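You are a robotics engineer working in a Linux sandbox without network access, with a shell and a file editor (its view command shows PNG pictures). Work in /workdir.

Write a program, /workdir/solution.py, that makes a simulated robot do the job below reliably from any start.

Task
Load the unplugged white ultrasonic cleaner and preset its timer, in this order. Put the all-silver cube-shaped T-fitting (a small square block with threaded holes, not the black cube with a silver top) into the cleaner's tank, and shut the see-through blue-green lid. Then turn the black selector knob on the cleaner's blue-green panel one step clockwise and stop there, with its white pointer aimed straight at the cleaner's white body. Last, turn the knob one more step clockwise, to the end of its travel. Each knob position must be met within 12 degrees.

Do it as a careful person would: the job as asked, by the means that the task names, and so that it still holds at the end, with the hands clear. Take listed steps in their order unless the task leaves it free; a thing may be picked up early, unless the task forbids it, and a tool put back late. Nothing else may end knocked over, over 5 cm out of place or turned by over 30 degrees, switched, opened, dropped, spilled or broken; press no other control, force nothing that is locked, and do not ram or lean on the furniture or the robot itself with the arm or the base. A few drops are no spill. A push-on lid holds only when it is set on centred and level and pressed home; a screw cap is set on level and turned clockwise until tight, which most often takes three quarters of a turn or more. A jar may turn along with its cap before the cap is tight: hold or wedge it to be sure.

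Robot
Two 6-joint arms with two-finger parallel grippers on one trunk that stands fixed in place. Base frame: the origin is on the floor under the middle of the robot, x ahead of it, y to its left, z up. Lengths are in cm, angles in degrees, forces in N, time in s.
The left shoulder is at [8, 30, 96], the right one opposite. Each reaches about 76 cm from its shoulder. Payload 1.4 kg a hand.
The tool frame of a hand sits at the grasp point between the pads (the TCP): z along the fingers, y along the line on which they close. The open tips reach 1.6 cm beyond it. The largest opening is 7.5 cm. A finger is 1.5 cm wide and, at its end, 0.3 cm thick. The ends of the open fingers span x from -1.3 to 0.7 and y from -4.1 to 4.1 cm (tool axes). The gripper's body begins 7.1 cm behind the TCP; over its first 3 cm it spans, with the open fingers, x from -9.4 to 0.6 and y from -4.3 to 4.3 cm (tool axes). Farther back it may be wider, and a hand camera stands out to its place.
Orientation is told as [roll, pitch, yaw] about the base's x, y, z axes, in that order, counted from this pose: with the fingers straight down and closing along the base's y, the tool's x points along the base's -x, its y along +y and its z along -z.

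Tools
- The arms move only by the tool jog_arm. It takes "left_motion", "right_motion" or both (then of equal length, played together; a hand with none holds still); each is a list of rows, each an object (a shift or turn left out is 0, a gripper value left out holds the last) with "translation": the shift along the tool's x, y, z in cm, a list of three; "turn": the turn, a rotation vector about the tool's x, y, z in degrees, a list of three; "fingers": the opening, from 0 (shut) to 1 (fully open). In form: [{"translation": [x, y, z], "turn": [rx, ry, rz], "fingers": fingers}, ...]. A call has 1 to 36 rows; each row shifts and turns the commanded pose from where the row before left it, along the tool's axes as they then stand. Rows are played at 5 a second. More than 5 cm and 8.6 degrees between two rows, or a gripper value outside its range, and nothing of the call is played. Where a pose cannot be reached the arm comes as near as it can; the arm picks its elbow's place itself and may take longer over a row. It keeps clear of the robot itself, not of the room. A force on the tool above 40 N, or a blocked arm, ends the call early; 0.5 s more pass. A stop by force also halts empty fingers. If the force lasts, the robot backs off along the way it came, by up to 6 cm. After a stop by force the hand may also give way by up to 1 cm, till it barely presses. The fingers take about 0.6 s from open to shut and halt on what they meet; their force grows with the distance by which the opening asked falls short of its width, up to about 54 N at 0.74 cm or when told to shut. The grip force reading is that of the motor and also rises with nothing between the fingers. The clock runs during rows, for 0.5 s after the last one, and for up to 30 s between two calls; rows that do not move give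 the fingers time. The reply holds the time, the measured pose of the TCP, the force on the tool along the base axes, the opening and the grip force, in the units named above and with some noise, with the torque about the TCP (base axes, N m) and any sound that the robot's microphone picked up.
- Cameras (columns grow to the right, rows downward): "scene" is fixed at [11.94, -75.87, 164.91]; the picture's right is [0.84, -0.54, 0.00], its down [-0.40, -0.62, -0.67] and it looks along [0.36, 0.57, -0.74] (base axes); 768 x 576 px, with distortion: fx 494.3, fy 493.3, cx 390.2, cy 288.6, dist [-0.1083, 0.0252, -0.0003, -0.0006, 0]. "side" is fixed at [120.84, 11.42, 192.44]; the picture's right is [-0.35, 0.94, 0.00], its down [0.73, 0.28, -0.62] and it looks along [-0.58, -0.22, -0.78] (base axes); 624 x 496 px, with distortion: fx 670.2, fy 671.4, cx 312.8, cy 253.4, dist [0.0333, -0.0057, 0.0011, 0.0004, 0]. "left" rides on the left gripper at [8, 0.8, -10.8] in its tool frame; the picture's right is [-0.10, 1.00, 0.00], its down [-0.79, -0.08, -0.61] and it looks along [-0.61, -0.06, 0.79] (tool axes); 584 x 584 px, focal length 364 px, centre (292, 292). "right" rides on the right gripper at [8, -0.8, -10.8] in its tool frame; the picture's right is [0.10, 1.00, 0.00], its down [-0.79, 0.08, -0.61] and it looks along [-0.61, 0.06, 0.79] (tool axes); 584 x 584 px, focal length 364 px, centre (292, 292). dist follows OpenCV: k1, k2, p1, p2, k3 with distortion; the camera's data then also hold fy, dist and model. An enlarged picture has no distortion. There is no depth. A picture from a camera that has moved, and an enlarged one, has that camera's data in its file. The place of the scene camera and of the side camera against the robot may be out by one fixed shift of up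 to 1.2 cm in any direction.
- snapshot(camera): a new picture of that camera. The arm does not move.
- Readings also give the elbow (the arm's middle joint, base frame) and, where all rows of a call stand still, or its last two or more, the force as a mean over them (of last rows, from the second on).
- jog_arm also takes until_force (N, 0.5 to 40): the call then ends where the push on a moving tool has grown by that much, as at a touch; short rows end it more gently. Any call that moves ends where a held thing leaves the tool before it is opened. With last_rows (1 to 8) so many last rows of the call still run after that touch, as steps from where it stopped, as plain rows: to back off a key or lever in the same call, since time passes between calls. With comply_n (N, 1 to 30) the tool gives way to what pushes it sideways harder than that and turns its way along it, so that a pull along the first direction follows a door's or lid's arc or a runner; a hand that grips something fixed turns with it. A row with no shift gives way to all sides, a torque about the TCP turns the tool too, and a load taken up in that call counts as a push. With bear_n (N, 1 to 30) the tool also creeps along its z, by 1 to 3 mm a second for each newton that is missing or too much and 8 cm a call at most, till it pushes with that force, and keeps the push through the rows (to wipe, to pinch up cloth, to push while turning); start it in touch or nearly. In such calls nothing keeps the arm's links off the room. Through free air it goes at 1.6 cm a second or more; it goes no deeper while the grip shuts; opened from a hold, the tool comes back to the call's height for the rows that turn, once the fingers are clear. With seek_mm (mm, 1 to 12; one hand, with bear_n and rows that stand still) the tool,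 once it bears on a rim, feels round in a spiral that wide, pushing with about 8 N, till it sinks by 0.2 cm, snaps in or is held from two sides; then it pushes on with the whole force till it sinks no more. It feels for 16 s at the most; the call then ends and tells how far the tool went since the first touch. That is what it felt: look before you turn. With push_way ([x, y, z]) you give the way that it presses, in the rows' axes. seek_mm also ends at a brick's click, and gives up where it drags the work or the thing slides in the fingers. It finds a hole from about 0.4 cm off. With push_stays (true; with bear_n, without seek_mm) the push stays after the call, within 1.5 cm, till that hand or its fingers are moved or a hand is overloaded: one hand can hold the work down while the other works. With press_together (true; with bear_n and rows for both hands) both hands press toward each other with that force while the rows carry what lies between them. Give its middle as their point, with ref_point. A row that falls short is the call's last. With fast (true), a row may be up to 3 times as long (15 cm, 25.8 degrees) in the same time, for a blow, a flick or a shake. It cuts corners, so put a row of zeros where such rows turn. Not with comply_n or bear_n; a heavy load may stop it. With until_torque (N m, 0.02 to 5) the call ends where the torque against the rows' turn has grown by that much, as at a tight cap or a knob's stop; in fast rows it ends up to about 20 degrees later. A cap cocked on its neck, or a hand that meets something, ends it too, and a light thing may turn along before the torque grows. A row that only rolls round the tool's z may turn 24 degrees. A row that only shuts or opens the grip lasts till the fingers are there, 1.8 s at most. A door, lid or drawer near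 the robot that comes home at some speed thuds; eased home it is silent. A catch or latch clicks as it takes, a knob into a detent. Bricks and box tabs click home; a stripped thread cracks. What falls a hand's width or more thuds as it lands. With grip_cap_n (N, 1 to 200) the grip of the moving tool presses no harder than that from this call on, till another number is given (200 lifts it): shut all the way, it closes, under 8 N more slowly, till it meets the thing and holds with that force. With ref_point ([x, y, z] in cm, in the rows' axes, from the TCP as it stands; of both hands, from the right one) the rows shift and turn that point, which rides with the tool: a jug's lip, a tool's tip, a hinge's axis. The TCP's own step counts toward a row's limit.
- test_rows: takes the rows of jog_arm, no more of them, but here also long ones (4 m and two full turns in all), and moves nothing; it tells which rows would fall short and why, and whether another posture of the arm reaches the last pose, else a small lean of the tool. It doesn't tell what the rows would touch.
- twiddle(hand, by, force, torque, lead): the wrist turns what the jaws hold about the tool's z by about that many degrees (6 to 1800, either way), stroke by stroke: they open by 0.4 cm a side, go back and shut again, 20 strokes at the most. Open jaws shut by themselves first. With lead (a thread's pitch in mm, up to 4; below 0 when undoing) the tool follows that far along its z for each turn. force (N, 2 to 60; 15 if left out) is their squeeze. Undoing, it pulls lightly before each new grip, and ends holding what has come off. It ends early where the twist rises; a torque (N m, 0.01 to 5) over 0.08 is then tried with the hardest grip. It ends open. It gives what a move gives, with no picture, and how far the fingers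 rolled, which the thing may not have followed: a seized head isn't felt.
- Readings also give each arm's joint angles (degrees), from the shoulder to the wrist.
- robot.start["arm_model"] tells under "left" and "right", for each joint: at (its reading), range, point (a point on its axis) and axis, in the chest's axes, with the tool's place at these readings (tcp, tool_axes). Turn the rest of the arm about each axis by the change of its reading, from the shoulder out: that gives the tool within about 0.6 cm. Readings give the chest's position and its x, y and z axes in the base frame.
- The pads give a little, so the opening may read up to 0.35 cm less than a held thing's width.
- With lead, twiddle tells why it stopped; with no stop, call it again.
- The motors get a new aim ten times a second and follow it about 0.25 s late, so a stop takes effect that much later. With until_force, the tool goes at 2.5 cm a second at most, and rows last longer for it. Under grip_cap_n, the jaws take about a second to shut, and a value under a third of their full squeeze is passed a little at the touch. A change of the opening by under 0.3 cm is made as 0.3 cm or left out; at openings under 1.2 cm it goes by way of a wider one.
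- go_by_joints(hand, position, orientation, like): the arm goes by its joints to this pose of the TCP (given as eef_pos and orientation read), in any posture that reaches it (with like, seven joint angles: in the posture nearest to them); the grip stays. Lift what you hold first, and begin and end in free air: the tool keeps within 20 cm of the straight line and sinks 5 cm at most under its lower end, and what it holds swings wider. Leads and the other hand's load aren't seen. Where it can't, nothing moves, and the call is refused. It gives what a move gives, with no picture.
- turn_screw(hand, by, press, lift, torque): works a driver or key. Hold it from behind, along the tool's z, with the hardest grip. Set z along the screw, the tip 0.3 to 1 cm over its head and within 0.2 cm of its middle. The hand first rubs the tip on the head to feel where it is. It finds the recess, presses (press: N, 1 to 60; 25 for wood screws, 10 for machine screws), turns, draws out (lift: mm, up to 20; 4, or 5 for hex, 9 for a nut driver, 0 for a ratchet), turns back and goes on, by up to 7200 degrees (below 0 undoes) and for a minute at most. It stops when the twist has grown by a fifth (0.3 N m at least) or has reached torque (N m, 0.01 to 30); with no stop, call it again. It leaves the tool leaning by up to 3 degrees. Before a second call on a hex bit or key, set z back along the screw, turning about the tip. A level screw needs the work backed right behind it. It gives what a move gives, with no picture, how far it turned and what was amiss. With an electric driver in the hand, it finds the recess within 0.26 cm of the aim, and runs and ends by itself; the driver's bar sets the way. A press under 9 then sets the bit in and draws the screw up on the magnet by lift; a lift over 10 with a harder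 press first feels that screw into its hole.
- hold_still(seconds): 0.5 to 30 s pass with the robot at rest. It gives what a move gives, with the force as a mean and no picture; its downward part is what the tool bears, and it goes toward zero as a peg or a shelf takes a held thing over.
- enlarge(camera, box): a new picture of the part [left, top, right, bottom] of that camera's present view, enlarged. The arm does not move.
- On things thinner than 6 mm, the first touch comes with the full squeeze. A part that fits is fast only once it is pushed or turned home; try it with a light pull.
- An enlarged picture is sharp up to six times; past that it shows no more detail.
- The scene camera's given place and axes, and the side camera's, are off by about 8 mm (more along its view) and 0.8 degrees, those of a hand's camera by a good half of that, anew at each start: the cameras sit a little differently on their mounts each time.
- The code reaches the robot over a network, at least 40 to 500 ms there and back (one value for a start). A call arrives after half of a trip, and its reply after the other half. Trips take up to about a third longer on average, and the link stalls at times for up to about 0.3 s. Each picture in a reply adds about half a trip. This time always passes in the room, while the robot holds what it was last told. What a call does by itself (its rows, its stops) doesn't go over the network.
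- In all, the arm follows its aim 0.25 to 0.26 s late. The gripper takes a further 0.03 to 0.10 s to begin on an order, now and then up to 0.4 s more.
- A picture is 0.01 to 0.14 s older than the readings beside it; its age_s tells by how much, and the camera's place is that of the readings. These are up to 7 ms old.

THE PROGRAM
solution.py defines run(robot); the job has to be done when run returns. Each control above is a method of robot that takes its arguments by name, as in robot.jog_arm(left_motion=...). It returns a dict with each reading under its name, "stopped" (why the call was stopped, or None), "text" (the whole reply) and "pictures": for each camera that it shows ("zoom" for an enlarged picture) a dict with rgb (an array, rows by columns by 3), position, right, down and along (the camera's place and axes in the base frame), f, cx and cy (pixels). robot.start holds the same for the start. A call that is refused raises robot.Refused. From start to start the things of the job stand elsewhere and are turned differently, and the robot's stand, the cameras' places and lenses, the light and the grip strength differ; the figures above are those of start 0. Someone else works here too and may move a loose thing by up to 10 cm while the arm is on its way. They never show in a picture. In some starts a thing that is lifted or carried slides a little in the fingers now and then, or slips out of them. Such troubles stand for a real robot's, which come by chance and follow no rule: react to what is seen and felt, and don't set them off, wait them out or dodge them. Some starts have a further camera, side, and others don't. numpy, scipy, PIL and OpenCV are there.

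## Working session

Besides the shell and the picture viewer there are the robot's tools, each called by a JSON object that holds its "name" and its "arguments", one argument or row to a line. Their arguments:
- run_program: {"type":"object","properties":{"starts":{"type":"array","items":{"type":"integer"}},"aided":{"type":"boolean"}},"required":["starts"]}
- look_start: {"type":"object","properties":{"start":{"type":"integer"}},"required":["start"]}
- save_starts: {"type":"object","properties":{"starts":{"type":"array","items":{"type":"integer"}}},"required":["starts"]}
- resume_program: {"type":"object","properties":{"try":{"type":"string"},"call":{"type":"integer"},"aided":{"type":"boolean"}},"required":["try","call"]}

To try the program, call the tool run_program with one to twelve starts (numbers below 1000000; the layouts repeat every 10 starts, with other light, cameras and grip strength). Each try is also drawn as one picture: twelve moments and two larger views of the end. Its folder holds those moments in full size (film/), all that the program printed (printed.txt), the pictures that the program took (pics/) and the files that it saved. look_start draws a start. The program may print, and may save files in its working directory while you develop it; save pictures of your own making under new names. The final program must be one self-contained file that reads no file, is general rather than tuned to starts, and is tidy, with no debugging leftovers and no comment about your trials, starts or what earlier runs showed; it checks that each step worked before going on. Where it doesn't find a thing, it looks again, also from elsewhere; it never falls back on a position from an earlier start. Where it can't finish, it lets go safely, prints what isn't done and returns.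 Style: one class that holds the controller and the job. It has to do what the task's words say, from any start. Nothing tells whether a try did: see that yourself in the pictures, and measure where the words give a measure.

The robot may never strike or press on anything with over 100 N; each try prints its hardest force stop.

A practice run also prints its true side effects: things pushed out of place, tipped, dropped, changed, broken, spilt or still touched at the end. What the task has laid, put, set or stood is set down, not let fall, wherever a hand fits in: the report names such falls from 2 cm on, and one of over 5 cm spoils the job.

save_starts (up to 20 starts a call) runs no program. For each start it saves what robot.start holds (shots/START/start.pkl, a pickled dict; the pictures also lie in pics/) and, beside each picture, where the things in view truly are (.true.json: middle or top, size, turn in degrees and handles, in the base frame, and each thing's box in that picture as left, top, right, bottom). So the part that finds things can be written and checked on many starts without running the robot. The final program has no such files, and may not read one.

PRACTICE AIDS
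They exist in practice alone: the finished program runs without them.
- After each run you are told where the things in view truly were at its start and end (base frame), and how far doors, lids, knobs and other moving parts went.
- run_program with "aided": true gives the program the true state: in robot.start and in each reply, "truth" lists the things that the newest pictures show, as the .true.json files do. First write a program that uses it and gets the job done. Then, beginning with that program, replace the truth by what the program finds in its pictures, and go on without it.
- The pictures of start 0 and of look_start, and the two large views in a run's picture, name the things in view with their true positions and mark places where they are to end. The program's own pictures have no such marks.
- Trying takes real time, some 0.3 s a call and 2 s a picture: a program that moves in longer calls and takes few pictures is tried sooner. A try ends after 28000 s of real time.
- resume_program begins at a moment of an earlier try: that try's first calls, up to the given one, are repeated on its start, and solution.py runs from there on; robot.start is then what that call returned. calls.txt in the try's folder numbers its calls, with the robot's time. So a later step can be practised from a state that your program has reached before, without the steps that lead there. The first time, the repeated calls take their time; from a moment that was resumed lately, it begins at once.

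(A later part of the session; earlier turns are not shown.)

{"name": "run_program", "arguments": {
  "starts": [1000,1011,1022,1033,1044,1055,1066,1077,1088,1099]
}}

```text
start 1000: the program ran to its end; ended at 165 s after 100 calls; force stops 0; side effects: none; picture: runs/019_start1000/film.png
truly, at the start (base frame, cm): tee fitting middle [64.2, -38.0, 77.0], turned -127.0 degrees; ultrasonic cleaner middle [57.7, -6.8, 81.4], turned -41.0 degrees; cleaner lid middle [65.0, 1.4, 93.7], turned to 105.0 degrees (shut 0.0, open 105.0); cleaner timer dial middle [50.3, -9.3, 81.9], turned to -50.0 degrees (shut -50.0, open 50.0); zip bag middle [37.3, -52.3, 76.4], turned -135.0 degrees; zip bag middle [39.5, -50.8, 76.5], turned -135.0 degrees; zip bag middle [43.5, -49.4, 76.6], turned -135.0 degrees; zip bag middle [40.7, -46.6, 76.6], turned -136.0 degrees; zip bag middle [42.2, -50.5, 77.0], turned -139.0 degrees; zip bag middle [45.3, -44.7, 76.4], turned -135.0 degrees; foil pouch middle [49.0, -66.0, 76.9], turned -136.0 degrees; fitting collar middle [51.2, -50.7, 77.6], turned 175.0 degrees; wide compression fitting middle [51.2, -50.7, 77.1], turned 175.0 degrees; foil pouch middle [52.6, -59.3, 77.0], turned -135.0 degrees; fitting collar middle [52.7, -48.4, 77.6], turned 30.0 degrees; fitting collar middle [46.7, -38.6, 77.6], turned -135.0 degrees
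truly, at the end (base frame, cm): tee fitting middle [60.6, -3.7, 82.0], turned -131.0 degrees; ultrasonic cleaner middle [57.7, -6.8, 81.4], turned -41.0 degrees; cleaner lid middle [59.2, -5.2, 87.3], turned to -0.0 degrees (shut 0.0, open 105.0); cleaner timer dial middle [50.3, -9.3, 81.9], turned to 50.0 degrees (shut -50.0, open 50.0); fitting collar middle [46.7, -38.6, 77.6], turned -135.0 degrees; zip bag middle [40.7, -46.6, 76.6], turned -136.0 degrees; barbed fitting middle [46.7, -38.6, 77.1], turned -135.0 degrees; fitting collar middle [48.1, -36.1, 77.4], turned -63.0 degrees; zip bag middle [42.2, -50.5, 77.0], turned -139.0 degrees; zip bag middle [45.3, -44.7, 76.4], turned -135.0 degrees; zip bag middle [39.5, -50.8, 76.5], turned -135.0 degrees; fitting collar middle [49.8, -37.9, 77.4], turned -35.0 degrees; hose fitting middle [48.1, -36.1, 76.9], turned -63.0 degrees; fitting collar middle [50.0, -34.0, 77.4], turned -61.0 degrees; zip bag middle [43.5, -49.4, 76.6], turned -135.0 degrees; hose fitting middle [49.8, -37.9, 76.9], turned -35.0 degrees
truly, parts that move: cleaner lid turns from 0 (shut) to 105 (open) degrees: 105 at the start, -0 to 105 on the way, -0 at the end; cleaner timer dial turns from -50 (shut) to 50 (open) degrees: -50 at the start, -50 to 50 on the way, 50 at the end; cleaner start button slides from 0 (shut) to 2 (open) mm: -0 at the start, -0 to -0 on the way, -0 at the end; elbow fitting swivel turns from 0 (shut) to 360 (open) degrees: -0 at the start, -0 to -0 on the way, -0 at the end; elbow fitting swivel turns from 0 (shut) to 360 (open) degrees: -0 at the start, -0 to -0 on the way, -0 at the end; elbow fitting swivel turns from 0 (shut) to 360 (open) degrees: -0 at the start, -0 to -0 on the way, -0 at the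 end; angled fitting swivel turns from 0 (shut) to 360 (open) degrees: 0 at the start, 0 to 0 on the way, 0 at the end; angled fitting swivel turns from 0 (shut) to 360 (open) degrees: 0 at the start, 0 to 0 on the way, 0 at the end
The fitting is in the tank, the lid is shut and the timer is set.

start 1011: the program ran to its end; ended at 208 s after 121 calls; force stops 0; side effects: none; picture: runs/019_start1011/film.png
truly, at the start (base frame, cm): tee fitting middle [60.7, -34.5, 77.0], turned -127.0 degrees; ultrasonic cleaner middle [55.6, 5.5, 81.4], turned 18.0 degrees; cleaner lid middle [52.2, 15.9, 93.7], turned to 105.0 degrees (shut 0.0, open 105.0); cleaner timer dial middle [53.9, -2.3, 81.9], turned to -50.0 degrees (shut -50.0, open 50.0); zip bag middle [33.8, -48.7, 76.4], turned -135.0 degrees; zip bag middle [35.9, -47.3, 76.5], turned -135.0 degrees; zip bag middle [40.0, -45.9, 76.6], turned -135.0 degrees; zip bag middle [38.7, -47.0, 77.0], turned -139.0 degrees; zip bag middle [37.1, -43.0, 76.6], turned -136.0 degrees; zip bag middle [41.8, -41.2, 76.4], turned -135.0 degrees; foil pouch middle [45.5, -62.5, 76.9], turned -136.0 degrees; fitting collar middle [47.7, -47.1, 77.6], turned 175.0 degrees; wide compression fitting middle [47.7, -47.1, 77.1], turned 175.0 degrees; foil pouch middle [49.1, -55.8, 77.0], turned -135.0 degrees; fitting collar middle [49.2, -44.9, 77.6], turned 30.0 degrees; wide compression fitting middle [49.2, -44.9, 77.1], turned 30.0 degrees
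truly, at the end (base frame, cm): tee fitting middle [53.6, 7.5, 82.0], turned -163.0 degrees; ultrasonic cleaner middle [55.6, 5.5, 81.4], turned 18.0 degrees; cleaner lid middle [54.9, 7.5, 87.3], turned to -0.0 degrees (shut 0.0, open 105.0); cleaner timer dial middle [53.9, -2.3, 81.9], turned to 50.0 degrees (shut -50.0, open 50.0); fitting collar middle [43.1, -35.1, 77.6], turned -135.0 degrees; zip bag middle [38.7, -47.0, 77.0], turned -139.0 degrees; barbed fitting middle [43.1, -35.1, 77.1], turned -135.0 degrees; zip bag middle [37.1, -43.0, 76.6], turned -136.0 degrees; fitting collar middle [44.6, -32.5, 77.4], turned -63.0 degrees; zip bag middle [41.8, -41.2, 76.4], turned -135.0 degrees; fitting collar middle [46.2, -34.3, 77.4], turned -35.0 degrees; hose fitting middle [44.6, -32.5, 76.9], turned -63.0 degrees; zip bag middle [35.9, -47.3, 76.5], turned -135.0 degrees; zip bag middle [40.0, -45.9, 76.6], turned -135.0 degrees; hose fitting middle [46.2, -34.3, 76.9], turned -35.0 degrees; fitting collar middle [46.5, -30.5, 77.4], turned -61.0 degrees
truly, parts that move: cleaner lid turns from 0 (shut) to 105 (open) degrees: 105 at the start, -0 to 105 on the way, -0 at the end; cleaner timer dial turns from -50 (shut) to 50 (open) degrees: -50 at the start, -50 to 50 on the way, 50 at the end; cleaner start button slides from 0 (shut) to 2 (open) mm: -0 at the start, -0 to -0 on the way, -0 at the end; elbow fitting swivel turns from 0 (shut) to 360 (open) degrees: -0 at the start, -0 to -0 on the way, -0 at the end; elbow fitting swivel turns from 0 (shut) to 360 (open) degrees: -0 at the start, -0 to -0 on the way, -0 at the end; elbow fitting swivel turns from 0 (shut) to 360 (open) degrees: -0 at the start, -0 to -0 on the way, -0 at the end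; elbow fitting swivel turns from 0 (shut) to 360 (open) degrees: -0 at the start, -0 to -0 on the way, -0 at the end; offset fitting swivel turns from 0 (shut) to 360 (open) degrees: 0 at the start, 0 to 0 on the way, 0 at the end
The fitting is in the tank, the lid is shut and the timer is set.

start 1022: the program ran to its end; ended at 178 s after 100 calls; force stops 0; side effects: none; picture: runs/019_start1022/film.png
truly, at the start (base frame, cm): tee fitting middle [60.7, -34.5, 77.0], turned -127.0 degrees; ultrasonic cleaner middle [48.1, -4.5, 81.4], turned -57.0 degrees; cleaner lid middle [57.3, 1.5, 93.7], turned to 105.0 degrees (shut 0.0, open 105.0); cleaner timer dial middle [40.3, -4.9, 81.9], turned to -50.0 degrees (shut -50.0, open 50.0); zip bag middle [33.8, -48.7, 76.4], turned -135.0 degrees; zip bag middle [35.9, -47.3, 76.5], turned -135.0 degrees; zip bag middle [40.0, -45.9, 76.6], turned -135.0 degrees; zip bag middle [38.7, -47.0, 77.0], turned -139.0 degrees; zip bag middle [37.1, -43.0, 76.6], turned -136.0 degrees; foil pouch middle [45.5, -62.5, 76.9], turned -136.0 degrees; zip bag middle [41.8, -41.2, 76.4], turned -135.0 degrees; foil pouch middle [49.1, -55.8, 77.0], turned -135.0 degrees; fitting collar middle [47.7, -47.1, 77.6], turned 175.0 degrees; wide compression fitting middle [47.7, -47.1, 77.1], turned 175.0 degrees; foil pouch middle [51.0, -63.1, 77.0], turned -136.0 degrees; fitting collar middle [49.2, -44.9, 77.6], turned 30.0 degrees
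truly, at the end (base frame, cm): tee fitting middle [50.4, -3.3, 82.0], turned -144.0 degrees; ultrasonic cleaner middle [48.1, -4.5, 81.4], turned -57.0 degrees; cleaner lid middle [49.9, -3.3, 87.3], turned to -0.0 degrees (shut 0.0, open 105.0); cleaner timer dial middle [40.3, -4.9, 81.9], turned to 50.0 degrees (shut -50.0, open 50.0); fitting collar middle [43.1, -35.1, 77.6], turned -135.0 degrees; zip bag middle [37.1, -43.0, 76.6], turned -136.0 degrees; zip bag middle [38.7, -47.0, 77.0], turned -139.0 degrees; barbed fitting middle [43.1, -35.1, 77.1], turned -135.0 degrees; fitting collar middle [44.6, -32.5, 77.4], turned -63.0 degrees; zip bag middle [41.8, -41.2, 76.4], turned -135.0 degrees; fitting collar middle [46.2, -34.3, 77.4], turned -35.0 degrees; zip bag middle [35.9, -47.3, 76.5], turned -135.0 degrees; hose fitting middle [44.6, -32.5, 76.9], turned -63.0 degrees; zip bag middle [40.0, -45.9, 76.6], turned -135.0 degrees; fitting collar middle [46.5, -30.5, 77.4], turned -61.0 degrees; hose fitting middle [46.2, -34.3, 76.9], turned -35.0 degrees
truly, parts that move: cleaner lid turns from 0 (shut) to 105 (open) degrees: 105 at the start, -0 to 105 on the way, -0 at the end; cleaner timer dial turns from -50 (shut) to 50 (open) degrees: -50 at the start, -50 to 50 on the way, 50 at the end; cleaner start button slides from 0 (shut) to 2 (open) mm: -0 at the start, -0 to -0 on the way, -0 at the end; elbow fitting swivel turns from 0 (shut) to 360 (open) degrees: -0 at the start, -0 to -0 on the way, -0 at the end; elbow fitting swivel turns from 0 (shut) to 360 (open) degrees: -0 at the start, -0 to -0 on the way, -0 at the end; elbow fitting swivel turns from 0 (shut) to 360 (open) degrees: -0 at the start, -0 to -0 on the way, -0 at the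 end; angled fitting swivel turns from 0 (shut) to 360 (open) degrees: 0 at the start, 0 to 0 on the way, 0 at the end; angled fitting swivel turns from 0 (shut) to 360 (open) degrees: 0 at the start, 0 to 0 on the way, 0 at the end
The fitting is in the tank, the lid is shut and the timer is set.

start 1033: the program ran to its end; ended at 283 s after 155 calls; force stops 0; side effects: none; picture: runs/019_start1033/film.png
truly, at the start (base frame, cm): tee fitting middle [64.2, -31.0, 77.0], turned -127.0 degrees; ultrasonic cleaner middle [59.4, 8.0, 81.5], turned -180.0 degrees; cleaner lid middle [59.4, -3.0, 93.7], turned to 105.0 degrees (shut 0.0, open 105.0); cleaner timer dial middle [63.4, 14.8, 82.0], turned to -50.0 degrees (shut -50.0, open 50.0); fitting collar middle [46.7, -31.6, 77.6], turned -135.0 degrees; barbed fitting middle [46.7, -31.6, 77.1], turned -135.0 degrees; fitting collar middle [48.1, -29.0, 77.4], turned -63.0 degrees; hose fitting middle [48.1, -29.0, 76.9], turned -63.0 degrees; zip bag middle [45.3, -37.7, 76.4], turned -135.0 degrees; fitting collar middle [49.8, -30.8, 77.4], turned -35.0 degrees; zip bag middle [40.7, -39.5, 76.6], turned -136.0 degrees; fitting collar middle [50.0, -27.0, 77.4], turned -61.0 degrees; hose fitting middle [49.8, -30.8, 76.9], turned -35.0 degrees; zip bag middle [42.2, -43.5, 77.0], turned -139.0 degrees; hose fitting middle [50.0, -27.0, 76.9], turned -61.0 degrees; fitting collar middle [51.6, -28.7, 77.4], turned -33.0 degrees
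truly, at the end (base frame, cm): tee fitting middle [60.2, 7.4, 82.1], turned -139.0 degrees; ultrasonic cleaner middle [59.4, 8.0, 81.5], turned 180.0 degrees; cleaner lid middle [59.4, 5.9, 87.3], turned to -0.0 degrees (shut 0.0, open 105.0); cleaner timer dial middle [63.4, 14.8, 82.0], turned to 50.0 degrees (shut -50.0, open 50.0); zip bag middle [40.7, -39.5, 76.6], turned -136.0 degrees; zip bag middle [42.2, -43.5, 77.0], turned -139.0 degrees; zip bag middle [39.5, -43.7, 76.5], turned -135.0 degrees; zip bag middle [43.5, -42.3, 76.6], turned -135.0 degrees; zip bag middle [37.3, -45.2, 76.4], turned -135.0 degrees; zip bag middle [45.3, -37.7, 76.4], turned -135.0 degrees; fitting collar middle [46.7, -31.6, 77.6], turned -135.0 degrees; barbed fitting middle [46.7, -31.6, 77.1], turned -135.0 degrees; fitting collar middle [48.1, -29.0, 77.4], turned -63.0 degrees; fitting collar middle [49.8, -30.8, 77.4], turned -35.0 degrees; fitting collar middle [51.2, -43.6, 77.6], turned 175.0 degrees; hose fitting middle [48.1, -29.0, 76.9], turned -63.0 degrees
truly, parts that move: cleaner lid turns from 0 (shut) to 105 (open) degrees: 105 at the start, -0 to 105 on the way, -0 at the end; cleaner timer dial turns from -50 (shut) to 50 (open) degrees: -50 at the start, -50 to 50 on the way, 50 at the end; cleaner start button slides from 0 (shut) to 2 (open) mm: -0 at the start, -0 to -0 on the way, -0 at the end; elbow fitting swivel turns from 0 (shut) to 360 (open) degrees: -0 at the start, -0 to -0 on the way, -0 at the end; elbow fitting swivel turns from 0 (shut) to 360 (open) degrees: -0 at the start, -0 to -0 on the way, -0 at the end; elbow fitting swivel turns from 0 (shut) to 360 (open) degrees: -0 at the start, -0 to -0 on the way, -0 at the end; angled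 fitting swivel turns from 0 (shut) to 360 (open) degrees: 0 at the start, 0 to 0 on the way, 0 at the end; angled fitting swivel turns from 0 (shut) to 360 (open) degrees: 0 at the start, 0 to 0 on the way, 0 at the end
The fitting is in the tank, the lid is shut and the timer is set.

start 1044: the program ran to its end; ended at 177 s after 98 calls; force stops 0; side effects: none; picture: runs/019_start1044/film.png
truly, at the start (base frame, cm): tee fitting middle [64.2, -31.0, 77.0], turned -127.0 degrees; ultrasonic cleaner middle [48.0, 4.5, 81.4], turned -136.0 degrees; cleaner lid middle [55.6, -3.4, 93.7], turned to 105.0 degrees (shut 0.0, open 105.0); cleaner timer dial middle [46.1, 12.1, 81.9], turned to -50.0 degrees (shut -50.0, open 50.0); fitting collar middle [46.7, -31.6, 77.6], turned -135.0 degrees; barbed fitting middle [46.7, -31.6, 77.1], turned -135.0 degrees; fitting collar middle [48.1, -29.0, 77.4], turned -63.0 degrees; hose fitting middle [48.1, -29.0, 76.9], turned -63.0 degrees; zip bag middle [45.3, -37.7, 76.4], turned -135.0 degrees; zip bag middle [40.7, -39.5, 76.6], turned -136.0 degrees; fitting collar middle [49.8, -30.8, 77.4], turned -35.0 degrees; fitting collar middle [50.0, -27.0, 77.4], turned -61.0 degrees; hose fitting middle [49.8, -30.8, 76.9], turned -35.0 degrees; zip bag middle [42.2, -43.5, 77.0], turned -139.0 degrees; hose fitting middle [50.0, -27.0, 76.9], turned -61.0 degrees; fitting collar middle [51.6, -28.7, 77.4], turned -33.0 degrees
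truly, at the end (base frame, cm): tee fitting middle [51.1, 4.2, 82.0], turned -126.0 degrees; ultrasonic cleaner middle [47.9, 4.5, 81.4], turned -136.0 degrees; cleaner lid middle [49.4, 3.0, 87.3], turned to -0.0 degrees (shut 0.0, open 105.0); cleaner timer dial middle [46.0, 12.2, 81.9], turned to 49.4 degrees (shut -50.0, open 50.0); zip bag middle [40.7, -39.5, 76.6], turned -136.0 degrees; zip bag middle [39.5, -43.7, 76.5], turned -135.0 degrees; zip bag middle [42.2, -43.5, 77.0], turned -139.0 degrees; zip bag middle [37.3, -45.2, 76.4], turned -135.0 degrees; zip bag middle [43.5, -42.3, 76.6], turned -135.0 degrees; zip bag middle [45.3, -37.7, 76.4], turned -135.0 degrees; fitting collar middle [46.7, -31.6, 77.6], turned -135.0 degrees; barbed fitting middle [46.7, -31.6, 77.1], turned -135.0 degrees; fitting collar middle [48.1, -29.0, 77.4], turned -63.0 degrees; fitting collar middle [49.8, -30.8, 77.4], turned -35.0 degrees; hose fitting middle [48.1, -29.0, 76.9], turned -63.0 degrees; fitting collar middle [51.2, -43.6, 77.6], turned 175.0 degrees
truly, parts that move: cleaner lid turns from 0 (shut) to 105 (open) degrees: 105 at the start, -0 to 105 on the way, -0 at the end; cleaner timer dial turns from -50 (shut) to 50 (open) degrees: -50 at the start, -50 to 50 on the way, 49.4 at the end; cleaner start button slides from 0 (shut) to 2 (open) mm: -0 at the start, -0 to -0 on the way, -0 at the end; elbow fitting swivel turns from 0 (shut) to 360 (open) degrees: -0 at the start, -0 to -0 on the way, -0 at the end; elbow fitting swivel turns from 0 (shut) to 360 (open) degrees: -0 at the start, -0 to -0 on the way, -0 at the end; elbow fitting swivel turns from 0 (shut) to 360 (open) degrees: -0 at the start, -0 to -0 on the way, -0 at the end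; angled fitting swivel turns from 0 (shut) to 360 (open) degrees: 0 at the start, 0 to 0 on the way, 0 at the end; angled fitting swivel turns from 0 (shut) to 360 (open) degrees: 0 at the start, 0 to 0 on the way, 0 at the end
The fitting is in the tank, the lid is shut and the timer is set.

start 1055: the program ran to its end; ended at 189 s after 100 calls; force stops 0; side effects: none; picture: runs/019_start1055/film.png
truly, at the start (base frame, cm): tee fitting middle [60.7, -34.5, 77.0], turned -127.0 degrees; ultrasonic cleaner middle [45.3, -3.6, 81.4], turned -133.0 degrees; cleaner lid middle [53.4, -11.0, 93.7], turned to 105.0 degrees (shut 0.0, open 105.0); cleaner timer dial middle [43.1, 4.0, 81.9], turned to -50.0 degrees (shut -50.0, open 50.0); zip bag middle [33.8, -48.7, 76.4], turned -135.0 degrees; zip bag middle [35.9, -47.3, 76.5], turned -135.0 degrees; zip bag middle [40.0, -45.9, 76.6], turned -135.0 degrees; zip bag middle [37.1, -43.0, 76.6], turned -136.0 degrees; zip bag middle [38.7, -47.0, 77.0], turned -139.0 degrees; foil pouch middle [45.5, -62.5, 76.9], turned -136.0 degrees; zip bag middle [41.8, -41.2, 76.4], turned -135.0 degrees; foil pouch middle [49.1, -55.8, 77.0], turned -135.0 degrees; fitting collar middle [47.7, -47.1, 77.6], turned 175.0 degrees; wide compression fitting middle [47.7, -47.1, 77.1], turned 175.0 degrees; foil pouch middle [51.0, -63.1, 77.0], turned -136.0 degrees; foil pouch middle [54.3, -55.0, 78.1], turned -134.0 degrees
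truly, at the end (base frame, cm): tee fitting middle [47.2, -5.4, 82.0], turned 135.0 degrees; ultrasonic cleaner middle [45.3, -3.6, 81.4], turned -133.0 degrees; cleaner lid middle [46.9, -5.0, 87.3], turned to -0.0 degrees (shut 0.0, open 105.0); cleaner timer dial middle [43.0, 4.0, 81.9], turned to 50.0 degrees (shut -50.0, open 50.0); fitting collar middle [43.1, -35.1, 77.6], turned -135.0 degrees; zip bag middle [38.7, -47.0, 77.0], turned -139.0 degrees; zip bag middle [37.1, -43.0, 76.6], turned -136.0 degrees; barbed fitting middle [43.1, -35.1, 77.1], turned -135.0 degrees; fitting collar middle [44.6, -32.5, 77.4], turned -63.0 degrees; zip bag middle [41.8, -41.2, 76.4], turned -135.0 degrees; fitting collar middle [46.2, -34.3, 77.4], turned -35.0 degrees; zip bag middle [35.9, -47.3, 76.5], turned -135.0 degrees; zip bag middle [40.0, -45.9, 76.6], turned -135.0 degrees; hose fitting middle [44.6, -32.5, 76.9], turned -63.0 degrees; hose fitting middle [46.2, -34.3, 76.9], turned -35.0 degrees; fitting collar middle [46.5, -30.5, 77.4], turned -61.0 degrees
truly, parts that move: cleaner lid turns from 0 (shut) to 105 (open) degrees: 105 at the start, -0 to 105 on the way, -0 at the end; cleaner timer dial turns from -50 (shut) to 50 (open) degrees: -50 at the start, -50 to 50 on the way, 50 at the end; cleaner start button slides from 0 (shut) to 2 (open) mm: -0 at the start, -0 to -0 on the way, -0 at the end; elbow fitting swivel turns from 0 (shut) to 360 (open) degrees: -0 at the start, -0 to -0 on the way, -0 at the end; elbow fitting swivel turns from 0 (shut) to 360 (open) degrees: -0 at the start, -0 to -0 on the way, -0 at the end; elbow fitting swivel turns from 0 (shut) to 360 (open) degrees: -0 at the start, -0 to -0 on the way, -0 at the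 end; elbow fitting swivel turns from 0 (shut) to 360 (open) degrees: -0 at the start, -0 to -0 on the way, -0 at the end; angled fitting swivel turns from 0 (shut) to 360 (open) degrees: 0 at the start, 0 to 0 on the way, 0 at the end
The fitting is in the tank, the lid is shut and the timer is set.

start 1066: the program ran to its end; ended at 228 s after 143 calls; force stops 0; side effects: none; picture: runs/019_start1066/film.png
truly, at the start (base frame, cm): tee fitting middle [64.2, -31.0, 77.0], turned -127.0 degrees; ultrasonic cleaner middle [59.5, 13.8, 81.4], turned -34.0 degrees; cleaner lid middle [65.7, 22.9, 93.7], turned to 105.0 degrees (shut 0.0, open 105.0); cleaner timer dial middle [52.4, 10.4, 81.9], turned to -50.0 degrees (shut -50.0, open 50.0); fitting collar middle [46.7, -31.6, 77.6], turned -135.0 degrees; barbed fitting middle [46.7, -31.6, 77.1], turned -135.0 degrees; fitting collar middle [48.1, -29.0, 77.4], turned -63.0 degrees; hose fitting middle [48.1, -29.0, 76.9], turned -63.0 degrees; fitting collar middle [49.8, -30.8, 77.4], turned -35.0 degrees; zip bag middle [45.3, -37.7, 76.4], turned -135.0 degrees; zip bag middle [40.7, -39.5, 76.6], turned -136.0 degrees; fitting collar middle [50.0, -27.0, 77.4], turned -61.0 degrees; hose fitting middle [49.8, -30.8, 76.9], turned -35.0 degrees; hose fitting middle [50.0, -27.0, 76.9], turned -61.0 degrees; zip bag middle [42.2, -43.5, 77.0], turned -139.0 degrees; fitting collar middle [51.6, -28.7, 77.4], turned -33.0 degrees
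truly, at the end (base frame, cm): tee fitting middle [60.9, 15.5, 82.0], turned 149.0 degrees; ultrasonic cleaner middle [59.5, 13.8, 81.4], turned -34.0 degrees; cleaner lid middle [60.7, 15.5, 87.3], turned to -0.0 degrees (shut 0.0, open 105.0); cleaner timer dial middle [52.4, 10.4, 81.9], turned to 50.0 degrees (shut -50.0, open 50.0); zip bag middle [40.7, -39.5, 76.6], turned -136.0 degrees; zip bag middle [42.2, -43.5, 77.0], turned -139.0 degrees; zip bag middle [39.5, -43.7, 76.5], turned -135.0 degrees; zip bag middle [43.5, -42.3, 76.6], turned -135.0 degrees; zip bag middle [45.3, -37.7, 76.4], turned -135.0 degrees; zip bag middle [37.3, -45.2, 76.4], turned -135.0 degrees; fitting collar middle [46.7, -31.6, 77.6], turned -135.0 degrees; barbed fitting middle [46.7, -31.6, 77.1], turned -135.0 degrees; fitting collar middle [48.1, -29.0, 77.4], turned -63.0 degrees; fitting collar middle [49.8, -30.8, 77.4], turned -35.0 degrees; hose fitting middle [48.1, -29.0, 76.9], turned -63.0 degrees; fitting collar middle [51.2, -43.6, 77.6], turned 175.0 degrees
truly, parts that move: cleaner lid turns from 0 (shut) to 105 (open) degrees: 105 at the start, -0 to 105 on the way, -0 at the end; cleaner timer dial turns from -50 (shut) to 50 (open) degrees: -50 at the start, -50 to 50 on the way, 50 at the end; cleaner start button slides from 0 (shut) to 2 (open) mm: -0 at the start, -0 to -0 on the way, -0 at the end; elbow fitting swivel turns from 0 (shut) to 360 (open) degrees: -0 at the start, -0 to -0 on the way, -0 at the end; elbow fitting swivel turns from 0 (shut) to 360 (open) degrees: -0 at the start, -0 to -0 on the way, -0 at the end; elbow fitting swivel turns from 0 (shut) to 360 (open) degrees: -0 at the start, -0 to -0 on the way, -0 at the end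; angled fitting swivel turns from 0 (shut) to 360 (open) degrees: 0 at the start, 0 to 0 on the way, 0 at the end; angled fitting swivel turns from 0 (shut) to 360 (open) degrees: 0 at the start, 0 to 0 on the way, 0 at the end
The fitting is in the tank, the lid is shut and the timer is set.

start 1077: the program ran to its end; ended at 174 s after 98 calls; force stops 0; side effects: none; picture: runs/019_start1077/film.png
truly, at the start (base frame, cm): tee fitting middle [60.7, -34.5, 77.0], turned -127.0 degrees; ultrasonic cleaner middle [53.2, -1.1, 81.4], turned -111.0 degrees; cleaner lid middle [63.4, -5.1, 93.7], turned to 105.0 degrees (shut 0.0, open 105.0); cleaner timer dial middle [48.3, 5.1, 81.9], turned to -50.0 degrees (shut -50.0, open 50.0); zip bag middle [33.8, -48.7, 76.4], turned -135.0 degrees; zip bag middle [35.9, -47.3, 76.5], turned -135.0 degrees; zip bag middle [40.0, -45.9, 76.6], turned -135.0 degrees; zip bag middle [38.7, -47.0, 77.0], turned -139.0 degrees; zip bag middle [37.1, -43.0, 76.6], turned -136.0 degrees; foil pouch middle [45.5, -62.5, 76.9], turned -136.0 degrees; zip bag middle [41.8, -41.2, 76.4], turned -135.0 degrees; foil pouch middle [49.1, -55.8, 77.0], turned -135.0 degrees; fitting collar middle [47.7, -47.1, 77.6], turned 175.0 degrees; wide compression fitting middle [47.7, -47.1, 77.1], turned 175.0 degrees; fitting collar middle [49.2, -44.9, 77.6], turned 30.0 degrees; foil pouch middle [51.0, -63.1, 77.0], turned -136.0 degrees
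truly, at the end (base frame, cm): tee fitting middle [57.7, -2.3, 82.0], turned 167.0 degrees; ultrasonic cleaner middle [53.2, -1.0, 81.4], turned -111.0 degrees; cleaner lid middle [55.2, -1.8, 87.3], turned to -0.0 degrees (shut 0.0, open 105.0); cleaner timer dial middle [48.3, 5.2, 81.9], turned to 50.0 degrees (shut -50.0, open 50.0); fitting collar middle [43.1, -35.1, 77.6], turned -135.0 degrees; zip bag middle [37.1, -43.0, 76.6], turned -136.0 degrees; zip bag middle [38.7, -47.0, 77.0], turned -139.0 degrees; barbed fitting middle [43.1, -35.1, 77.1], turned -135.0 degrees; zip bag middle [41.8, -41.2, 76.4], turned -135.0 degrees; fitting collar middle [44.6, -32.5, 77.4], turned -63.0 degrees; fitting collar middle [46.2, -34.3, 77.4], turned -35.0 degrees; zip bag middle [35.9, -47.3, 76.5], turned -135.0 degrees; zip bag middle [40.0, -45.9, 76.6], turned -135.0 degrees; hose fitting middle [44.6, -32.5, 76.9], turned -63.0 degrees; hose fitting middle [46.2, -34.3, 76.9], turned -35.0 degrees; fitting collar middle [46.5, -30.5, 77.4], turned -61.0 degrees
truly, parts that move: cleaner lid turns from 0 (shut) to 105 (open) degrees: 105 at the start, -0 to 105 on the way, -0 at the end; cleaner timer dial turns from -50 (shut) to 50 (open) degrees: -50 at the start, -50 to 50 on the way, 50 at the end; cleaner start button slides from 0 (shut) to 2 (open) mm: -0 at the start, -0 to -0 on the way, -0 at the end; elbow fitting swivel turns from 0 (shut) to 360 (open) degrees: -0 at the start, -0 to -0 on the way, -0 at the end; elbow fitting swivel turns from 0 (shut) to 360 (open) degrees: -0 at the start, -0 to -0 on the way, -0 at the end; elbow fitting swivel turns from 0 (shut) to 360 (open) degrees: -0 at the start, -0 to -0 on the way, -0 at the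 end; angled fitting swivel turns from 0 (shut) to 360 (open) degrees: 0 at the start, 0 to 0 on the way, 0 at the end; angled fitting swivel turns from 0 (shut) to 360 (open) degrees: 0 at the start, 0 to 0 on the way, 0 at the end
The fitting is in the tank, the lid is shut and the timer is set.

start 1088: the program ran to its end; ended at 210 s after 127 calls; force stops 0; side effects: none; picture: runs/019_start1088/film.png
truly, at the start (base frame, cm): tee fitting middle [67.8, -27.4, 77.0], turned -127.0 degrees; ultrasonic cleaner middle [59.4, 10.9, 81.4], turned -49.0 degrees; cleaner lid middle [67.7, 18.1, 93.7], turned to 105.0 degrees (shut 0.0, open 105.0); cleaner timer dial middle [51.7, 9.4, 81.9], turned to -50.0 degrees (shut -50.0, open 50.0); zip bag middle [44.2, -36.0, 76.6], turned -136.0 degrees; zip bag middle [45.8, -39.9, 77.0], turned -139.0 degrees; zip bag middle [43.0, -40.2, 76.5], turned -135.0 degrees; zip bag middle [48.9, -34.1, 76.4], turned -135.0 degrees; fitting collar middle [50.2, -28.0, 77.6], turned -135.0 degrees; barbed fitting middle [50.2, -28.0, 77.1], turned -135.0 degrees; zip bag middle [47.1, -38.8, 76.6], turned -135.0 degrees; fitting collar middle [51.6, -25.5, 77.4], turned -63.0 degrees; zip bag middle [40.9, -41.6, 76.4], turned -135.0 degrees; hose fitting middle [51.6, -25.5, 76.9], turned -63.0 degrees; fitting collar middle [53.3, -27.2, 77.4], turned -35.0 degrees; hose fitting middle [53.3, -27.2, 76.9], turned -35.0 degrees
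truly, at the end (base frame, cm): tee fitting middle [63.4, 14.2, 82.0], turned -97.0 degrees; ultrasonic cleaner middle [59.4, 10.9, 81.4], turned -49.0 degrees; cleaner lid middle [61.0, 12.3, 87.3], turned to -0.0 degrees (shut 0.0, open 105.0); cleaner timer dial middle [51.7, 9.4, 81.9], turned to 49.7 degrees (shut -50.0, open 50.0); zip bag middle [43.0, -40.2, 76.5], turned -135.0 degrees; zip bag middle [44.2, -36.0, 76.6], turned -136.0 degrees; zip bag middle [40.9, -41.6, 76.4], turned -135.0 degrees; zip bag middle [45.8, -39.9, 77.0], turned -139.0 degrees; zip bag middle [47.1, -38.8, 76.6], turned -135.0 degrees; zip bag middle [48.9, -34.1, 76.4], turned -135.0 degrees; fitting collar middle [50.2, -28.0, 77.6], turned -135.0 degrees; barbed fitting middle [50.2, -28.0, 77.1], turned -135.0 degrees; fitting collar middle [54.8, -40.1, 77.6], turned 175.0 degrees; fitting collar middle [51.6, -25.5, 77.4], turned -63.0 degrees; wide compression fitting middle [54.8, -40.1, 77.1], turned 175.0 degrees; fitting collar middle [56.2, -37.8, 77.6], turned 30.0 degrees
truly, parts that move: cleaner lid turns from 0 (shut) to 105 (open) degrees: 105 at the start, -0 to 105 on the way, -0 at the end; cleaner timer dial turns from -50 (shut) to 50 (open) degrees: -50 at the start, -50 to 49.7 on the way, 49.7 at the end; cleaner start button slides from 0 (shut) to 2 (open) mm: -0 at the start, -0 to -0 on the way, -0 at the end; elbow fitting swivel turns from 0 (shut) to 360 (open) degrees: -0 at the start, -0 to -0 on the way, -0 at the end; elbow fitting swivel turns from 0 (shut) to 360 (open) degrees: -0 at the start, -0 to -0 on the way, -0 at the end; elbow fitting swivel turns from 0 (shut) to 360 (open) degrees: -0 at the start, -0 to -0 on the way,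 -0 at the end; angled fitting swivel turns from 0 (shut) to 360 (open) degrees: 0 at the start, 0 to 0 on the way, 0 at the end; angled fitting swivel turns from 0 (shut) to 360 (open) degrees: 0 at the start, 0 to 0 on the way, 0 at the end
The fitting is in the tank, the lid is shut and the timer is set.

start 1099: the program ran to its end; ended at 161 s after 99 calls; force stops 0; side effects: none; picture: runs/019_start1099/film.png
truly, at the start (base frame, cm): tee fitting middle [60.7, -34.5, 77.0], turned -127.0 degrees; ultrasonic cleaner middle [50.6, 1.9, 81.4], turned -118.0 degrees; cleaner lid middle [60.3, -3.3, 93.7], turned to 105.0 degrees (shut 0.0, open 105.0); cleaner timer dial middle [46.5, 8.6, 81.9], turned to -50.0 degrees (shut -50.0, open 50.0); zip bag middle [33.8, -48.7, 76.4], turned -135.0 degrees; zip bag middle [35.9, -47.3, 76.5], turned -135.0 degrees; zip bag middle [40.0, -45.9, 76.6], turned -135.0 degrees; zip bag middle [38.7, -47.0, 77.0], turned -139.0 degrees; zip bag middle [37.1, -43.0, 76.6], turned -136.0 degrees; foil pouch middle [45.5, -62.5, 76.9], turned -136.0 degrees; zip bag middle [41.8, -41.2, 76.4], turned -135.0 degrees; fitting collar middle [47.7, -47.1, 77.6], turned 175.0 degrees; foil pouch middle [49.1, -55.8, 77.0], turned -135.0 degrees; wide compression fitting middle [47.7, -47.1, 77.1], turned 175.0 degrees; fitting collar middle [49.2, -44.9, 77.6], turned 30.0 degrees; foil pouch middle [51.0, -63.1, 77.0], turned -136.0 degrees
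truly, at the end (base frame, cm): tee fitting middle [54.5, -0.2, 82.0], turned 159.0 degrees; ultrasonic cleaner middle [50.6, 1.9, 81.4], turned -118.0 degrees; cleaner lid middle [52.5, 0.9, 87.3], turned to -0.0 degrees (shut 0.0, open 105.0); cleaner timer dial middle [46.5, 8.6, 81.9], turned to 50.0 degrees (shut -50.0, open 50.0); fitting collar middle [43.1, -35.1, 77.6], turned -135.0 degrees; zip bag middle [37.1, -43.0, 76.6], turned -136.0 degrees; zip bag middle [38.7, -47.0, 77.0], turned -139.0 degrees; barbed fitting middle [43.1, -35.1, 77.1], turned -135.0 degrees; zip bag middle [41.8, -41.2, 76.4], turned -135.0 degrees; fitting collar middle [44.6, -32.5, 77.4], turned -63.0 degrees; zip bag middle [35.9, -47.3, 76.5], turned -135.0 degrees; zip bag middle [40.0, -45.9, 76.6], turned -135.0 degrees; fitting collar middle [46.2, -34.3, 77.4], turned -35.0 degrees; hose fitting middle [44.6, -32.5, 76.9], turned -63.0 degrees; hose fitting middle [46.2, -34.3, 76.9], turned -35.0 degrees; fitting collar middle [46.5, -30.5, 77.4], turned -61.0 degrees
truly, parts that move: cleaner lid turns from 0 (shut) to 105 (open) degrees: 105 at the start, -0 to 105 on the way, -0 at the end; cleaner timer dial turns from -50 (shut) to 50 (open) degrees: -50 at the start, -50 to 50 on the way, 50 at the end; cleaner start button slides from 0 (shut) to 2 (open) mm: -0 at the start, -0 to -0 on the way, -0 at the end; elbow fitting swivel turns from 0 (shut) to 360 (open) degrees: -0 at the start, -0 to -0 on the way, -0 at the end; elbow fitting swivel turns from 0 (shut) to 360 (open) degrees: -0 at the start, -0 to -0 on the way, -0 at the end; elbow fitting swivel turns from 0 (shut) to 360 (open) degrees: -0 at the start, -0 to -0 on the way, -0 at the end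; angled fitting swivel turns from 0 (shut) to 360 (open) degrees: 0 at the start, 0 to 0 on the way, 0 at the end; angled fitting swivel turns from 0 (shut) to 360 (open) degrees: 0 at the start, 0 to 0 on the way, 0 at the end
The fitting is in the tank, the lid is shut and the timer is set.
```

```bash
cd /workdir && cmp solution.py dev/final_v1.py && wc -l solution.py && ls runs | tail -12 && ls runs/019_start1033 runs/019_start1033/pics | head -80 && cat runs/019_start1033/printed.txt
```

```text
1325 solution.py
018_start118
018_start15
019_start1000
019_start1011
019_start1022
019_start1033
019_start1044
019_start1055
019_start1066
019_start1077
019_start1088
019_start1099
runs/019_start1033:
calls.txt
film
film.png
pics
printed.txt
solution.py

runs/019_start1033/pics:
000_left.json
000_left.png
000_right.json
000_right.png
000_scene.json
000_scene.png
000_side.json
000_side.png
001_left.json
001_left.png
003_left.json
003_left.png
004_right.json
004_right.png
007_right.json
007_right.png
008_scene.json
008_scene.png
009_zoom.json
009_zoom.png
010_scene.json
010_scene.png
011_side.json
011_side.png
014_right.json
014_right.png
016_right.json
016_right.png
019_right.json
019_right.png
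023_right.json
023_right.png
024_zoom.json
024_zoom.png
025_zoom.json
025_zoom.png
026_zoom.json
026_zoom.png
030_zoom.json
030_zoom.png
034_zoom.json
034_zoom.png
044_right.json
044_right.png
053_right.json
053_right.png
054_zoom.json
054_zoom.png
058_left.json
058_left.png
061_left.json
061_left.png
063_left.json
063_left.png
067_left.json
067_left.png
081_zoom.json
081_zoom.png
084_left.json
084_left.png
085_zoom.json
085_zoom.png
089_left.json
089_left.png
100_left.json
100_left.png
101_zoom.json
101_zoom.png
104_left.json
104_left.png
116_left.json
The fitting is in the tank, the lid is shut and the timer is set.
```

View /workdir/runs/019_start1033/film.png

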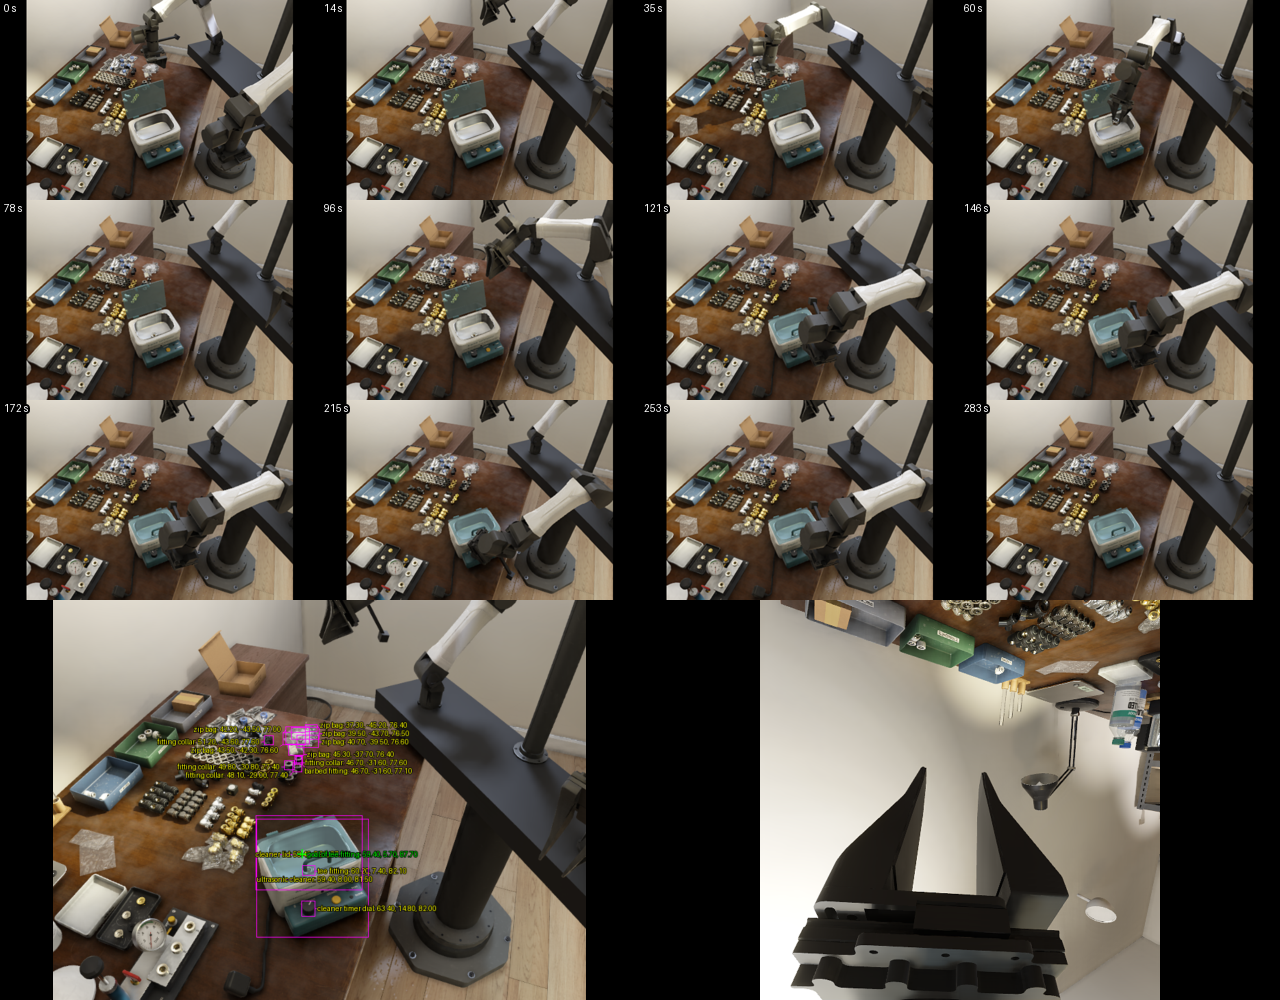

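```bash
cd /workdir && grep -n "def " solution.py | sed -n 1,200p && tail -70 runs/019_start1033/calls.txt | cut -c1-200
```

```text
21:def shift(x=0.0, y=0.0, z=0.0):
28:def turn(axis, angle):
37:def to_pose(vector):
45:def to_vector(pose):
50:def carry(pose, points):
55:def bearing(way):
59:def grid(*axes):
63:def span(first, last, step):
85:def arm_frames(base, joints):
96:def tool_pose(base, joints):
100:def solve_joints(base, pose):
117:def joint_margin(joints):
121:def attitudes(headings, pitches, rolls):
128:def lean_of(pose):
134:def finger_points(gap):
141:def pinches(turns, width):
147:def arm_spheres(base, joints):
176:def lid_frame(angle):
181:def prism_distance(points, centre, half, corner, low, high):
190:def housing_distance(points):
196:def panel_distance(points):
200:def knob_distance(points):
204:def button_distance(points):
208:def lid_distance(points, angle):
223:def stated_pose(picture):
229:def project(picture, camera, points):
239:def in_frame(picture, pixels, border=2):
244:def blur(image, sigma):
248:def sample(image, pixels):
254:def plan_view(picture, camera, frame, radius, step):
262:def peaks(values, radius, count):
268:def edge_strength(image, pixels, normals, colours, width):
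275:def unit_normals(directions):
279:def visible(picture, pixels):
284:def align(picture, camera, outline, reaches, spread):
302:        def misfit(step):
315:def finger_edges(hand, gap):
326:def fit_mount(picture, mount, hand, gap):
338:def gripper_mask(picture, mount, gap, holding):
350:def arm_mask(picture, camera, arms):
366:def rings(centre, half, heights, power=2.0, count=48):
373:def rounded(corners, radius):
379:def housing_parts():
391:def lid_parts(angle):
397:def hidden_by_cleaner(points, eye):
406:def cleaner_outline(picture, camera, parts, spacing=0.3):
423:def fit_cleaner(picture, camera, parts, slack=4.0):
436:def search_cleaner(picture, camera, table):
458:def read_lid(picture, camera):
468:def read_pointer(picture, camera):
501:def face_pattern(half, hole, step, heading=0.0, power=2.0):
508:def sight_fitting(picture, camera, centre, radius, faces, step=0.1, count=1, surround=1.65):
513:    def match(image, patterns):
536:def bare_table(view, colour):
538:    def hue(logs):
547:def tank_contrast(picture, camera):
581:def best_of(plans, goal):
591:    def __init__(self, robot):
616:    def read_joints(self, hand):
620:    def joints(self, hand):
623:    def base(self, hand, state=None):
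628:    def solve(self, hand, poses):
631:    def tool(self, hand):
634:    def gap(self, hand):
637:    def cleaner(self, state=None):
641:    def table(self):
644:    def camera(self, picture, state=None):
652:    def loosen(self, name, spread):
656:    def learn(self, misfit, noise):
673:    def jog(self, hand, rows, aim, **options):
684:    def set_gap(self, hand, gap, **options):
687:    def follow(self, hand, waypoints, speed=15.0):
703:    def intended(self, hand):
707:    def slide(self, hand, goal, speed=6.0):
713:    def settle(self, hand, goal, within=0.25):
726:    def reachable(self, hand, joints):
729:    def clearance(self, hand, joints, gap, lid):
731:        def distance(points):
743:    def shortfall(self, hand, corners):
753:    def travel(self, hand, goal):
769:    def is_parked(self, hand):
772:    def working_hand(self):
775:    def park(self, *hands):
780:    def choose(self, hand, poses, cost, gap, lid, enough, least=0.0, allowance=0.0):
795:    def photo(self, name, target=None, radius=None):
797:        def tagged(picture):
816:    def calibrate_mount(self, hand):
825:    def aim_camera(self, hand, target, distance, twist=0.0, steep=False):
841:    def measure_cleaner(self, picture):
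850:        def misfit(state):
861:    def spot_cleaner(self, name):
875:    def on_cleaner(self, x=0.0, y=-1.0, z=9.0):
879:    def find_cleaner(self):
892:    def check_cleaner(self, *hands):
899:    def take_up(self, hand):
912:    def plan_pick(self, hand, fitting, crowding=(0, 0)):
920:    def plan_handover(self, hand, spot):
931:    def plan_tank(self, hand, lean):
943:    def plan_lid(self, hand, gap):
965:    def plan_knob(self, hand, stroke):
975:    def sight(self, picture, centre, radius, **options):
978:    def rating(self, sighting):
990:    def distant_leads(self):
1004:    def leads(self):
1016:    def close_looks(self, hand, place):
1028:    def find_fitting(self, favour):
1049:    def crowding(self, picture):
1059:    def recheck_fitting(self, hand):
1072:    def find_free_spots(self, hand):
1086:    def tank_is_loaded(self):
1099:    def begin(self, plan, gap=None):
1106:    def withdraw(self):
1110:    def squeezes(self, hand):
1113:    def grips(self, hand):
1117:    def release(self, hand):
1120:    def pick_fitting(self, able, favour):
1137:    def set_down(self, pose):
1148:    def let_go(self):
1153:    def load_tank(self):
1173:    def corrected(self, plan):
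1181:    def look_at_lid(self, hand):
1192:    def shut_lid(self):
1219:    def look_at_knob(self, hand):
1231:    def turn_knob(self, wanted):
1251:    def set_knob(self, goal, beyond=0.0):
1262:    def prepare(self):
1272:    def disengage(self):
1282:    def recover(self):
1288:    def stand_clear(self):
1296:    def attempt(self, step):
1308:    def run(self):
1324:def run(robot):
86 156.9 s jog_arm
87 158.0 s jog_arm
88 160.3 s jog_arm
89 162.5 s jog_arm
90 164.7 s jog_arm
91 166.4 s jog_arm
92 171.5 s jog_arm
93 171.7 s snapshot
94 172.3 s enlarge
95 174.3 s jog_arm
96 179.0 s jog_arm
97 179.2 s snapshot
98 179.8 s enlarge
99 181.5 s jog_arm
100 182.8 s jog_arm
101 183.9 s jog_arm
102 185.6 s jog_arm
103 187.6 s jog_arm
104 189.9 s jog_arm
105 191.8 s jog_arm
106 197.0 s jog_arm
107 197.2 s snapshot
108 197.8 s enlarge
109 199.1 s jog_arm
110 199.3 s snapshot
111 199.9 s enlarge
112 202.5 s jog_arm
113 207.2 s jog_arm
114 207.4 s snapshot
115 209.3 s jog_arm
116 210.7 s jog_arm
117 212.0 s jog_arm
118 213.1 s jog_arm
119 215.0 s jog_arm
120 217.2 s jog_arm
121 219.3 s jog_arm
122 221.1 s jog_arm
123 226.2 s jog_arm
124 226.4 s snapshot
125 226.9 s enlarge
126 229.4 s jog_arm
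127 234.1 s jog_arm
128 234.4 s snapshot
129 235.0 s enlarge
130 236.7 s jog_arm
131 238.1 s jog_arm
132 239.2 s jog_arm
133 240.3 s jog_arm
134 242.0 s jog_arm
135 243.9 s jog_arm
136 245.6 s jog_arm
137 247.4 s jog_arm
138 252.6 s jog_arm
139 252.8 s snapshot
140 253.3 s enlarge
141 255.2 s jog_arm
142 260.0 s jog_arm
143 260.2 s snapshot
144 260.8 s enlarge
145 262.5 s jog_arm
146 263.8 s jog_arm
147 264.9 s jog_arm
148 266.9 s jog_arm
149 269.0 s jog_arm
150 271.1 s jog_arm
151 272.8 s jog_arm
152 278.0 s jog_arm
153 278.1 s snapshot
154 278.8 s enlarge
155 282.6 s jog_arm
```

```bash
cd /workdir && ls src dev && ls runs/019_start1033/pics | tail -30
```

```text
dev:
G.pkl
b.sh
base.py
ed.py
ekf.py
ekf2.py
ekf3.py
ekf4.py
ekf5.py
err.py
err2.py
exp1.py
exp2.py
exp3.py
exp4.py
exp5.py
exp6.py
exp7.py
final.py
final_v1.py
fitc.py
g.pkl
grip.py
hooks.py
kv.py
l.sh
m0.png
m1.png
m2.py
m3.py
m4.py
meas.pkl
meas.py
model.py
mont.py
ov.py
plan0.py
plan1.py
plan2.py
rect.py
s.py
stub.py
summ.py
t_avg.py
t_bare.py
t_chg.py
t_fp.py
t_knob.py
t_lid.py
t_mask.py
t_near.py
t_p.py
t_rand.py
t_read.py
t_refit.py
t_scene.py
t_search.py
t_share.py
t_tee.py
t_tee2.py
t_tum.py
tees.pkl
tv.py

src:
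a_geometry.py
b_vision.py
c_fitting.py
d_control.py
e_plans.py
f_finding.py
g_steps.py
132_left.json
132_left.png
133_zoom.json
133_zoom.png
135_left.json
135_left.png
136_zoom.json
136_zoom.png
140_left.json
140_left.png
151_left.json
151_left.png
153_zoom.json
153_zoom.png
156_left.json
156_left.png
157_zoom.json
157_zoom.png
169_left.json
169_left.png
170_zoom.json
170_zoom.png
173_left.json
173_left.png
174_zoom.json
174_zoom.png
184_left.json
184_left.png
185_zoom.json
185_zoom.png
```

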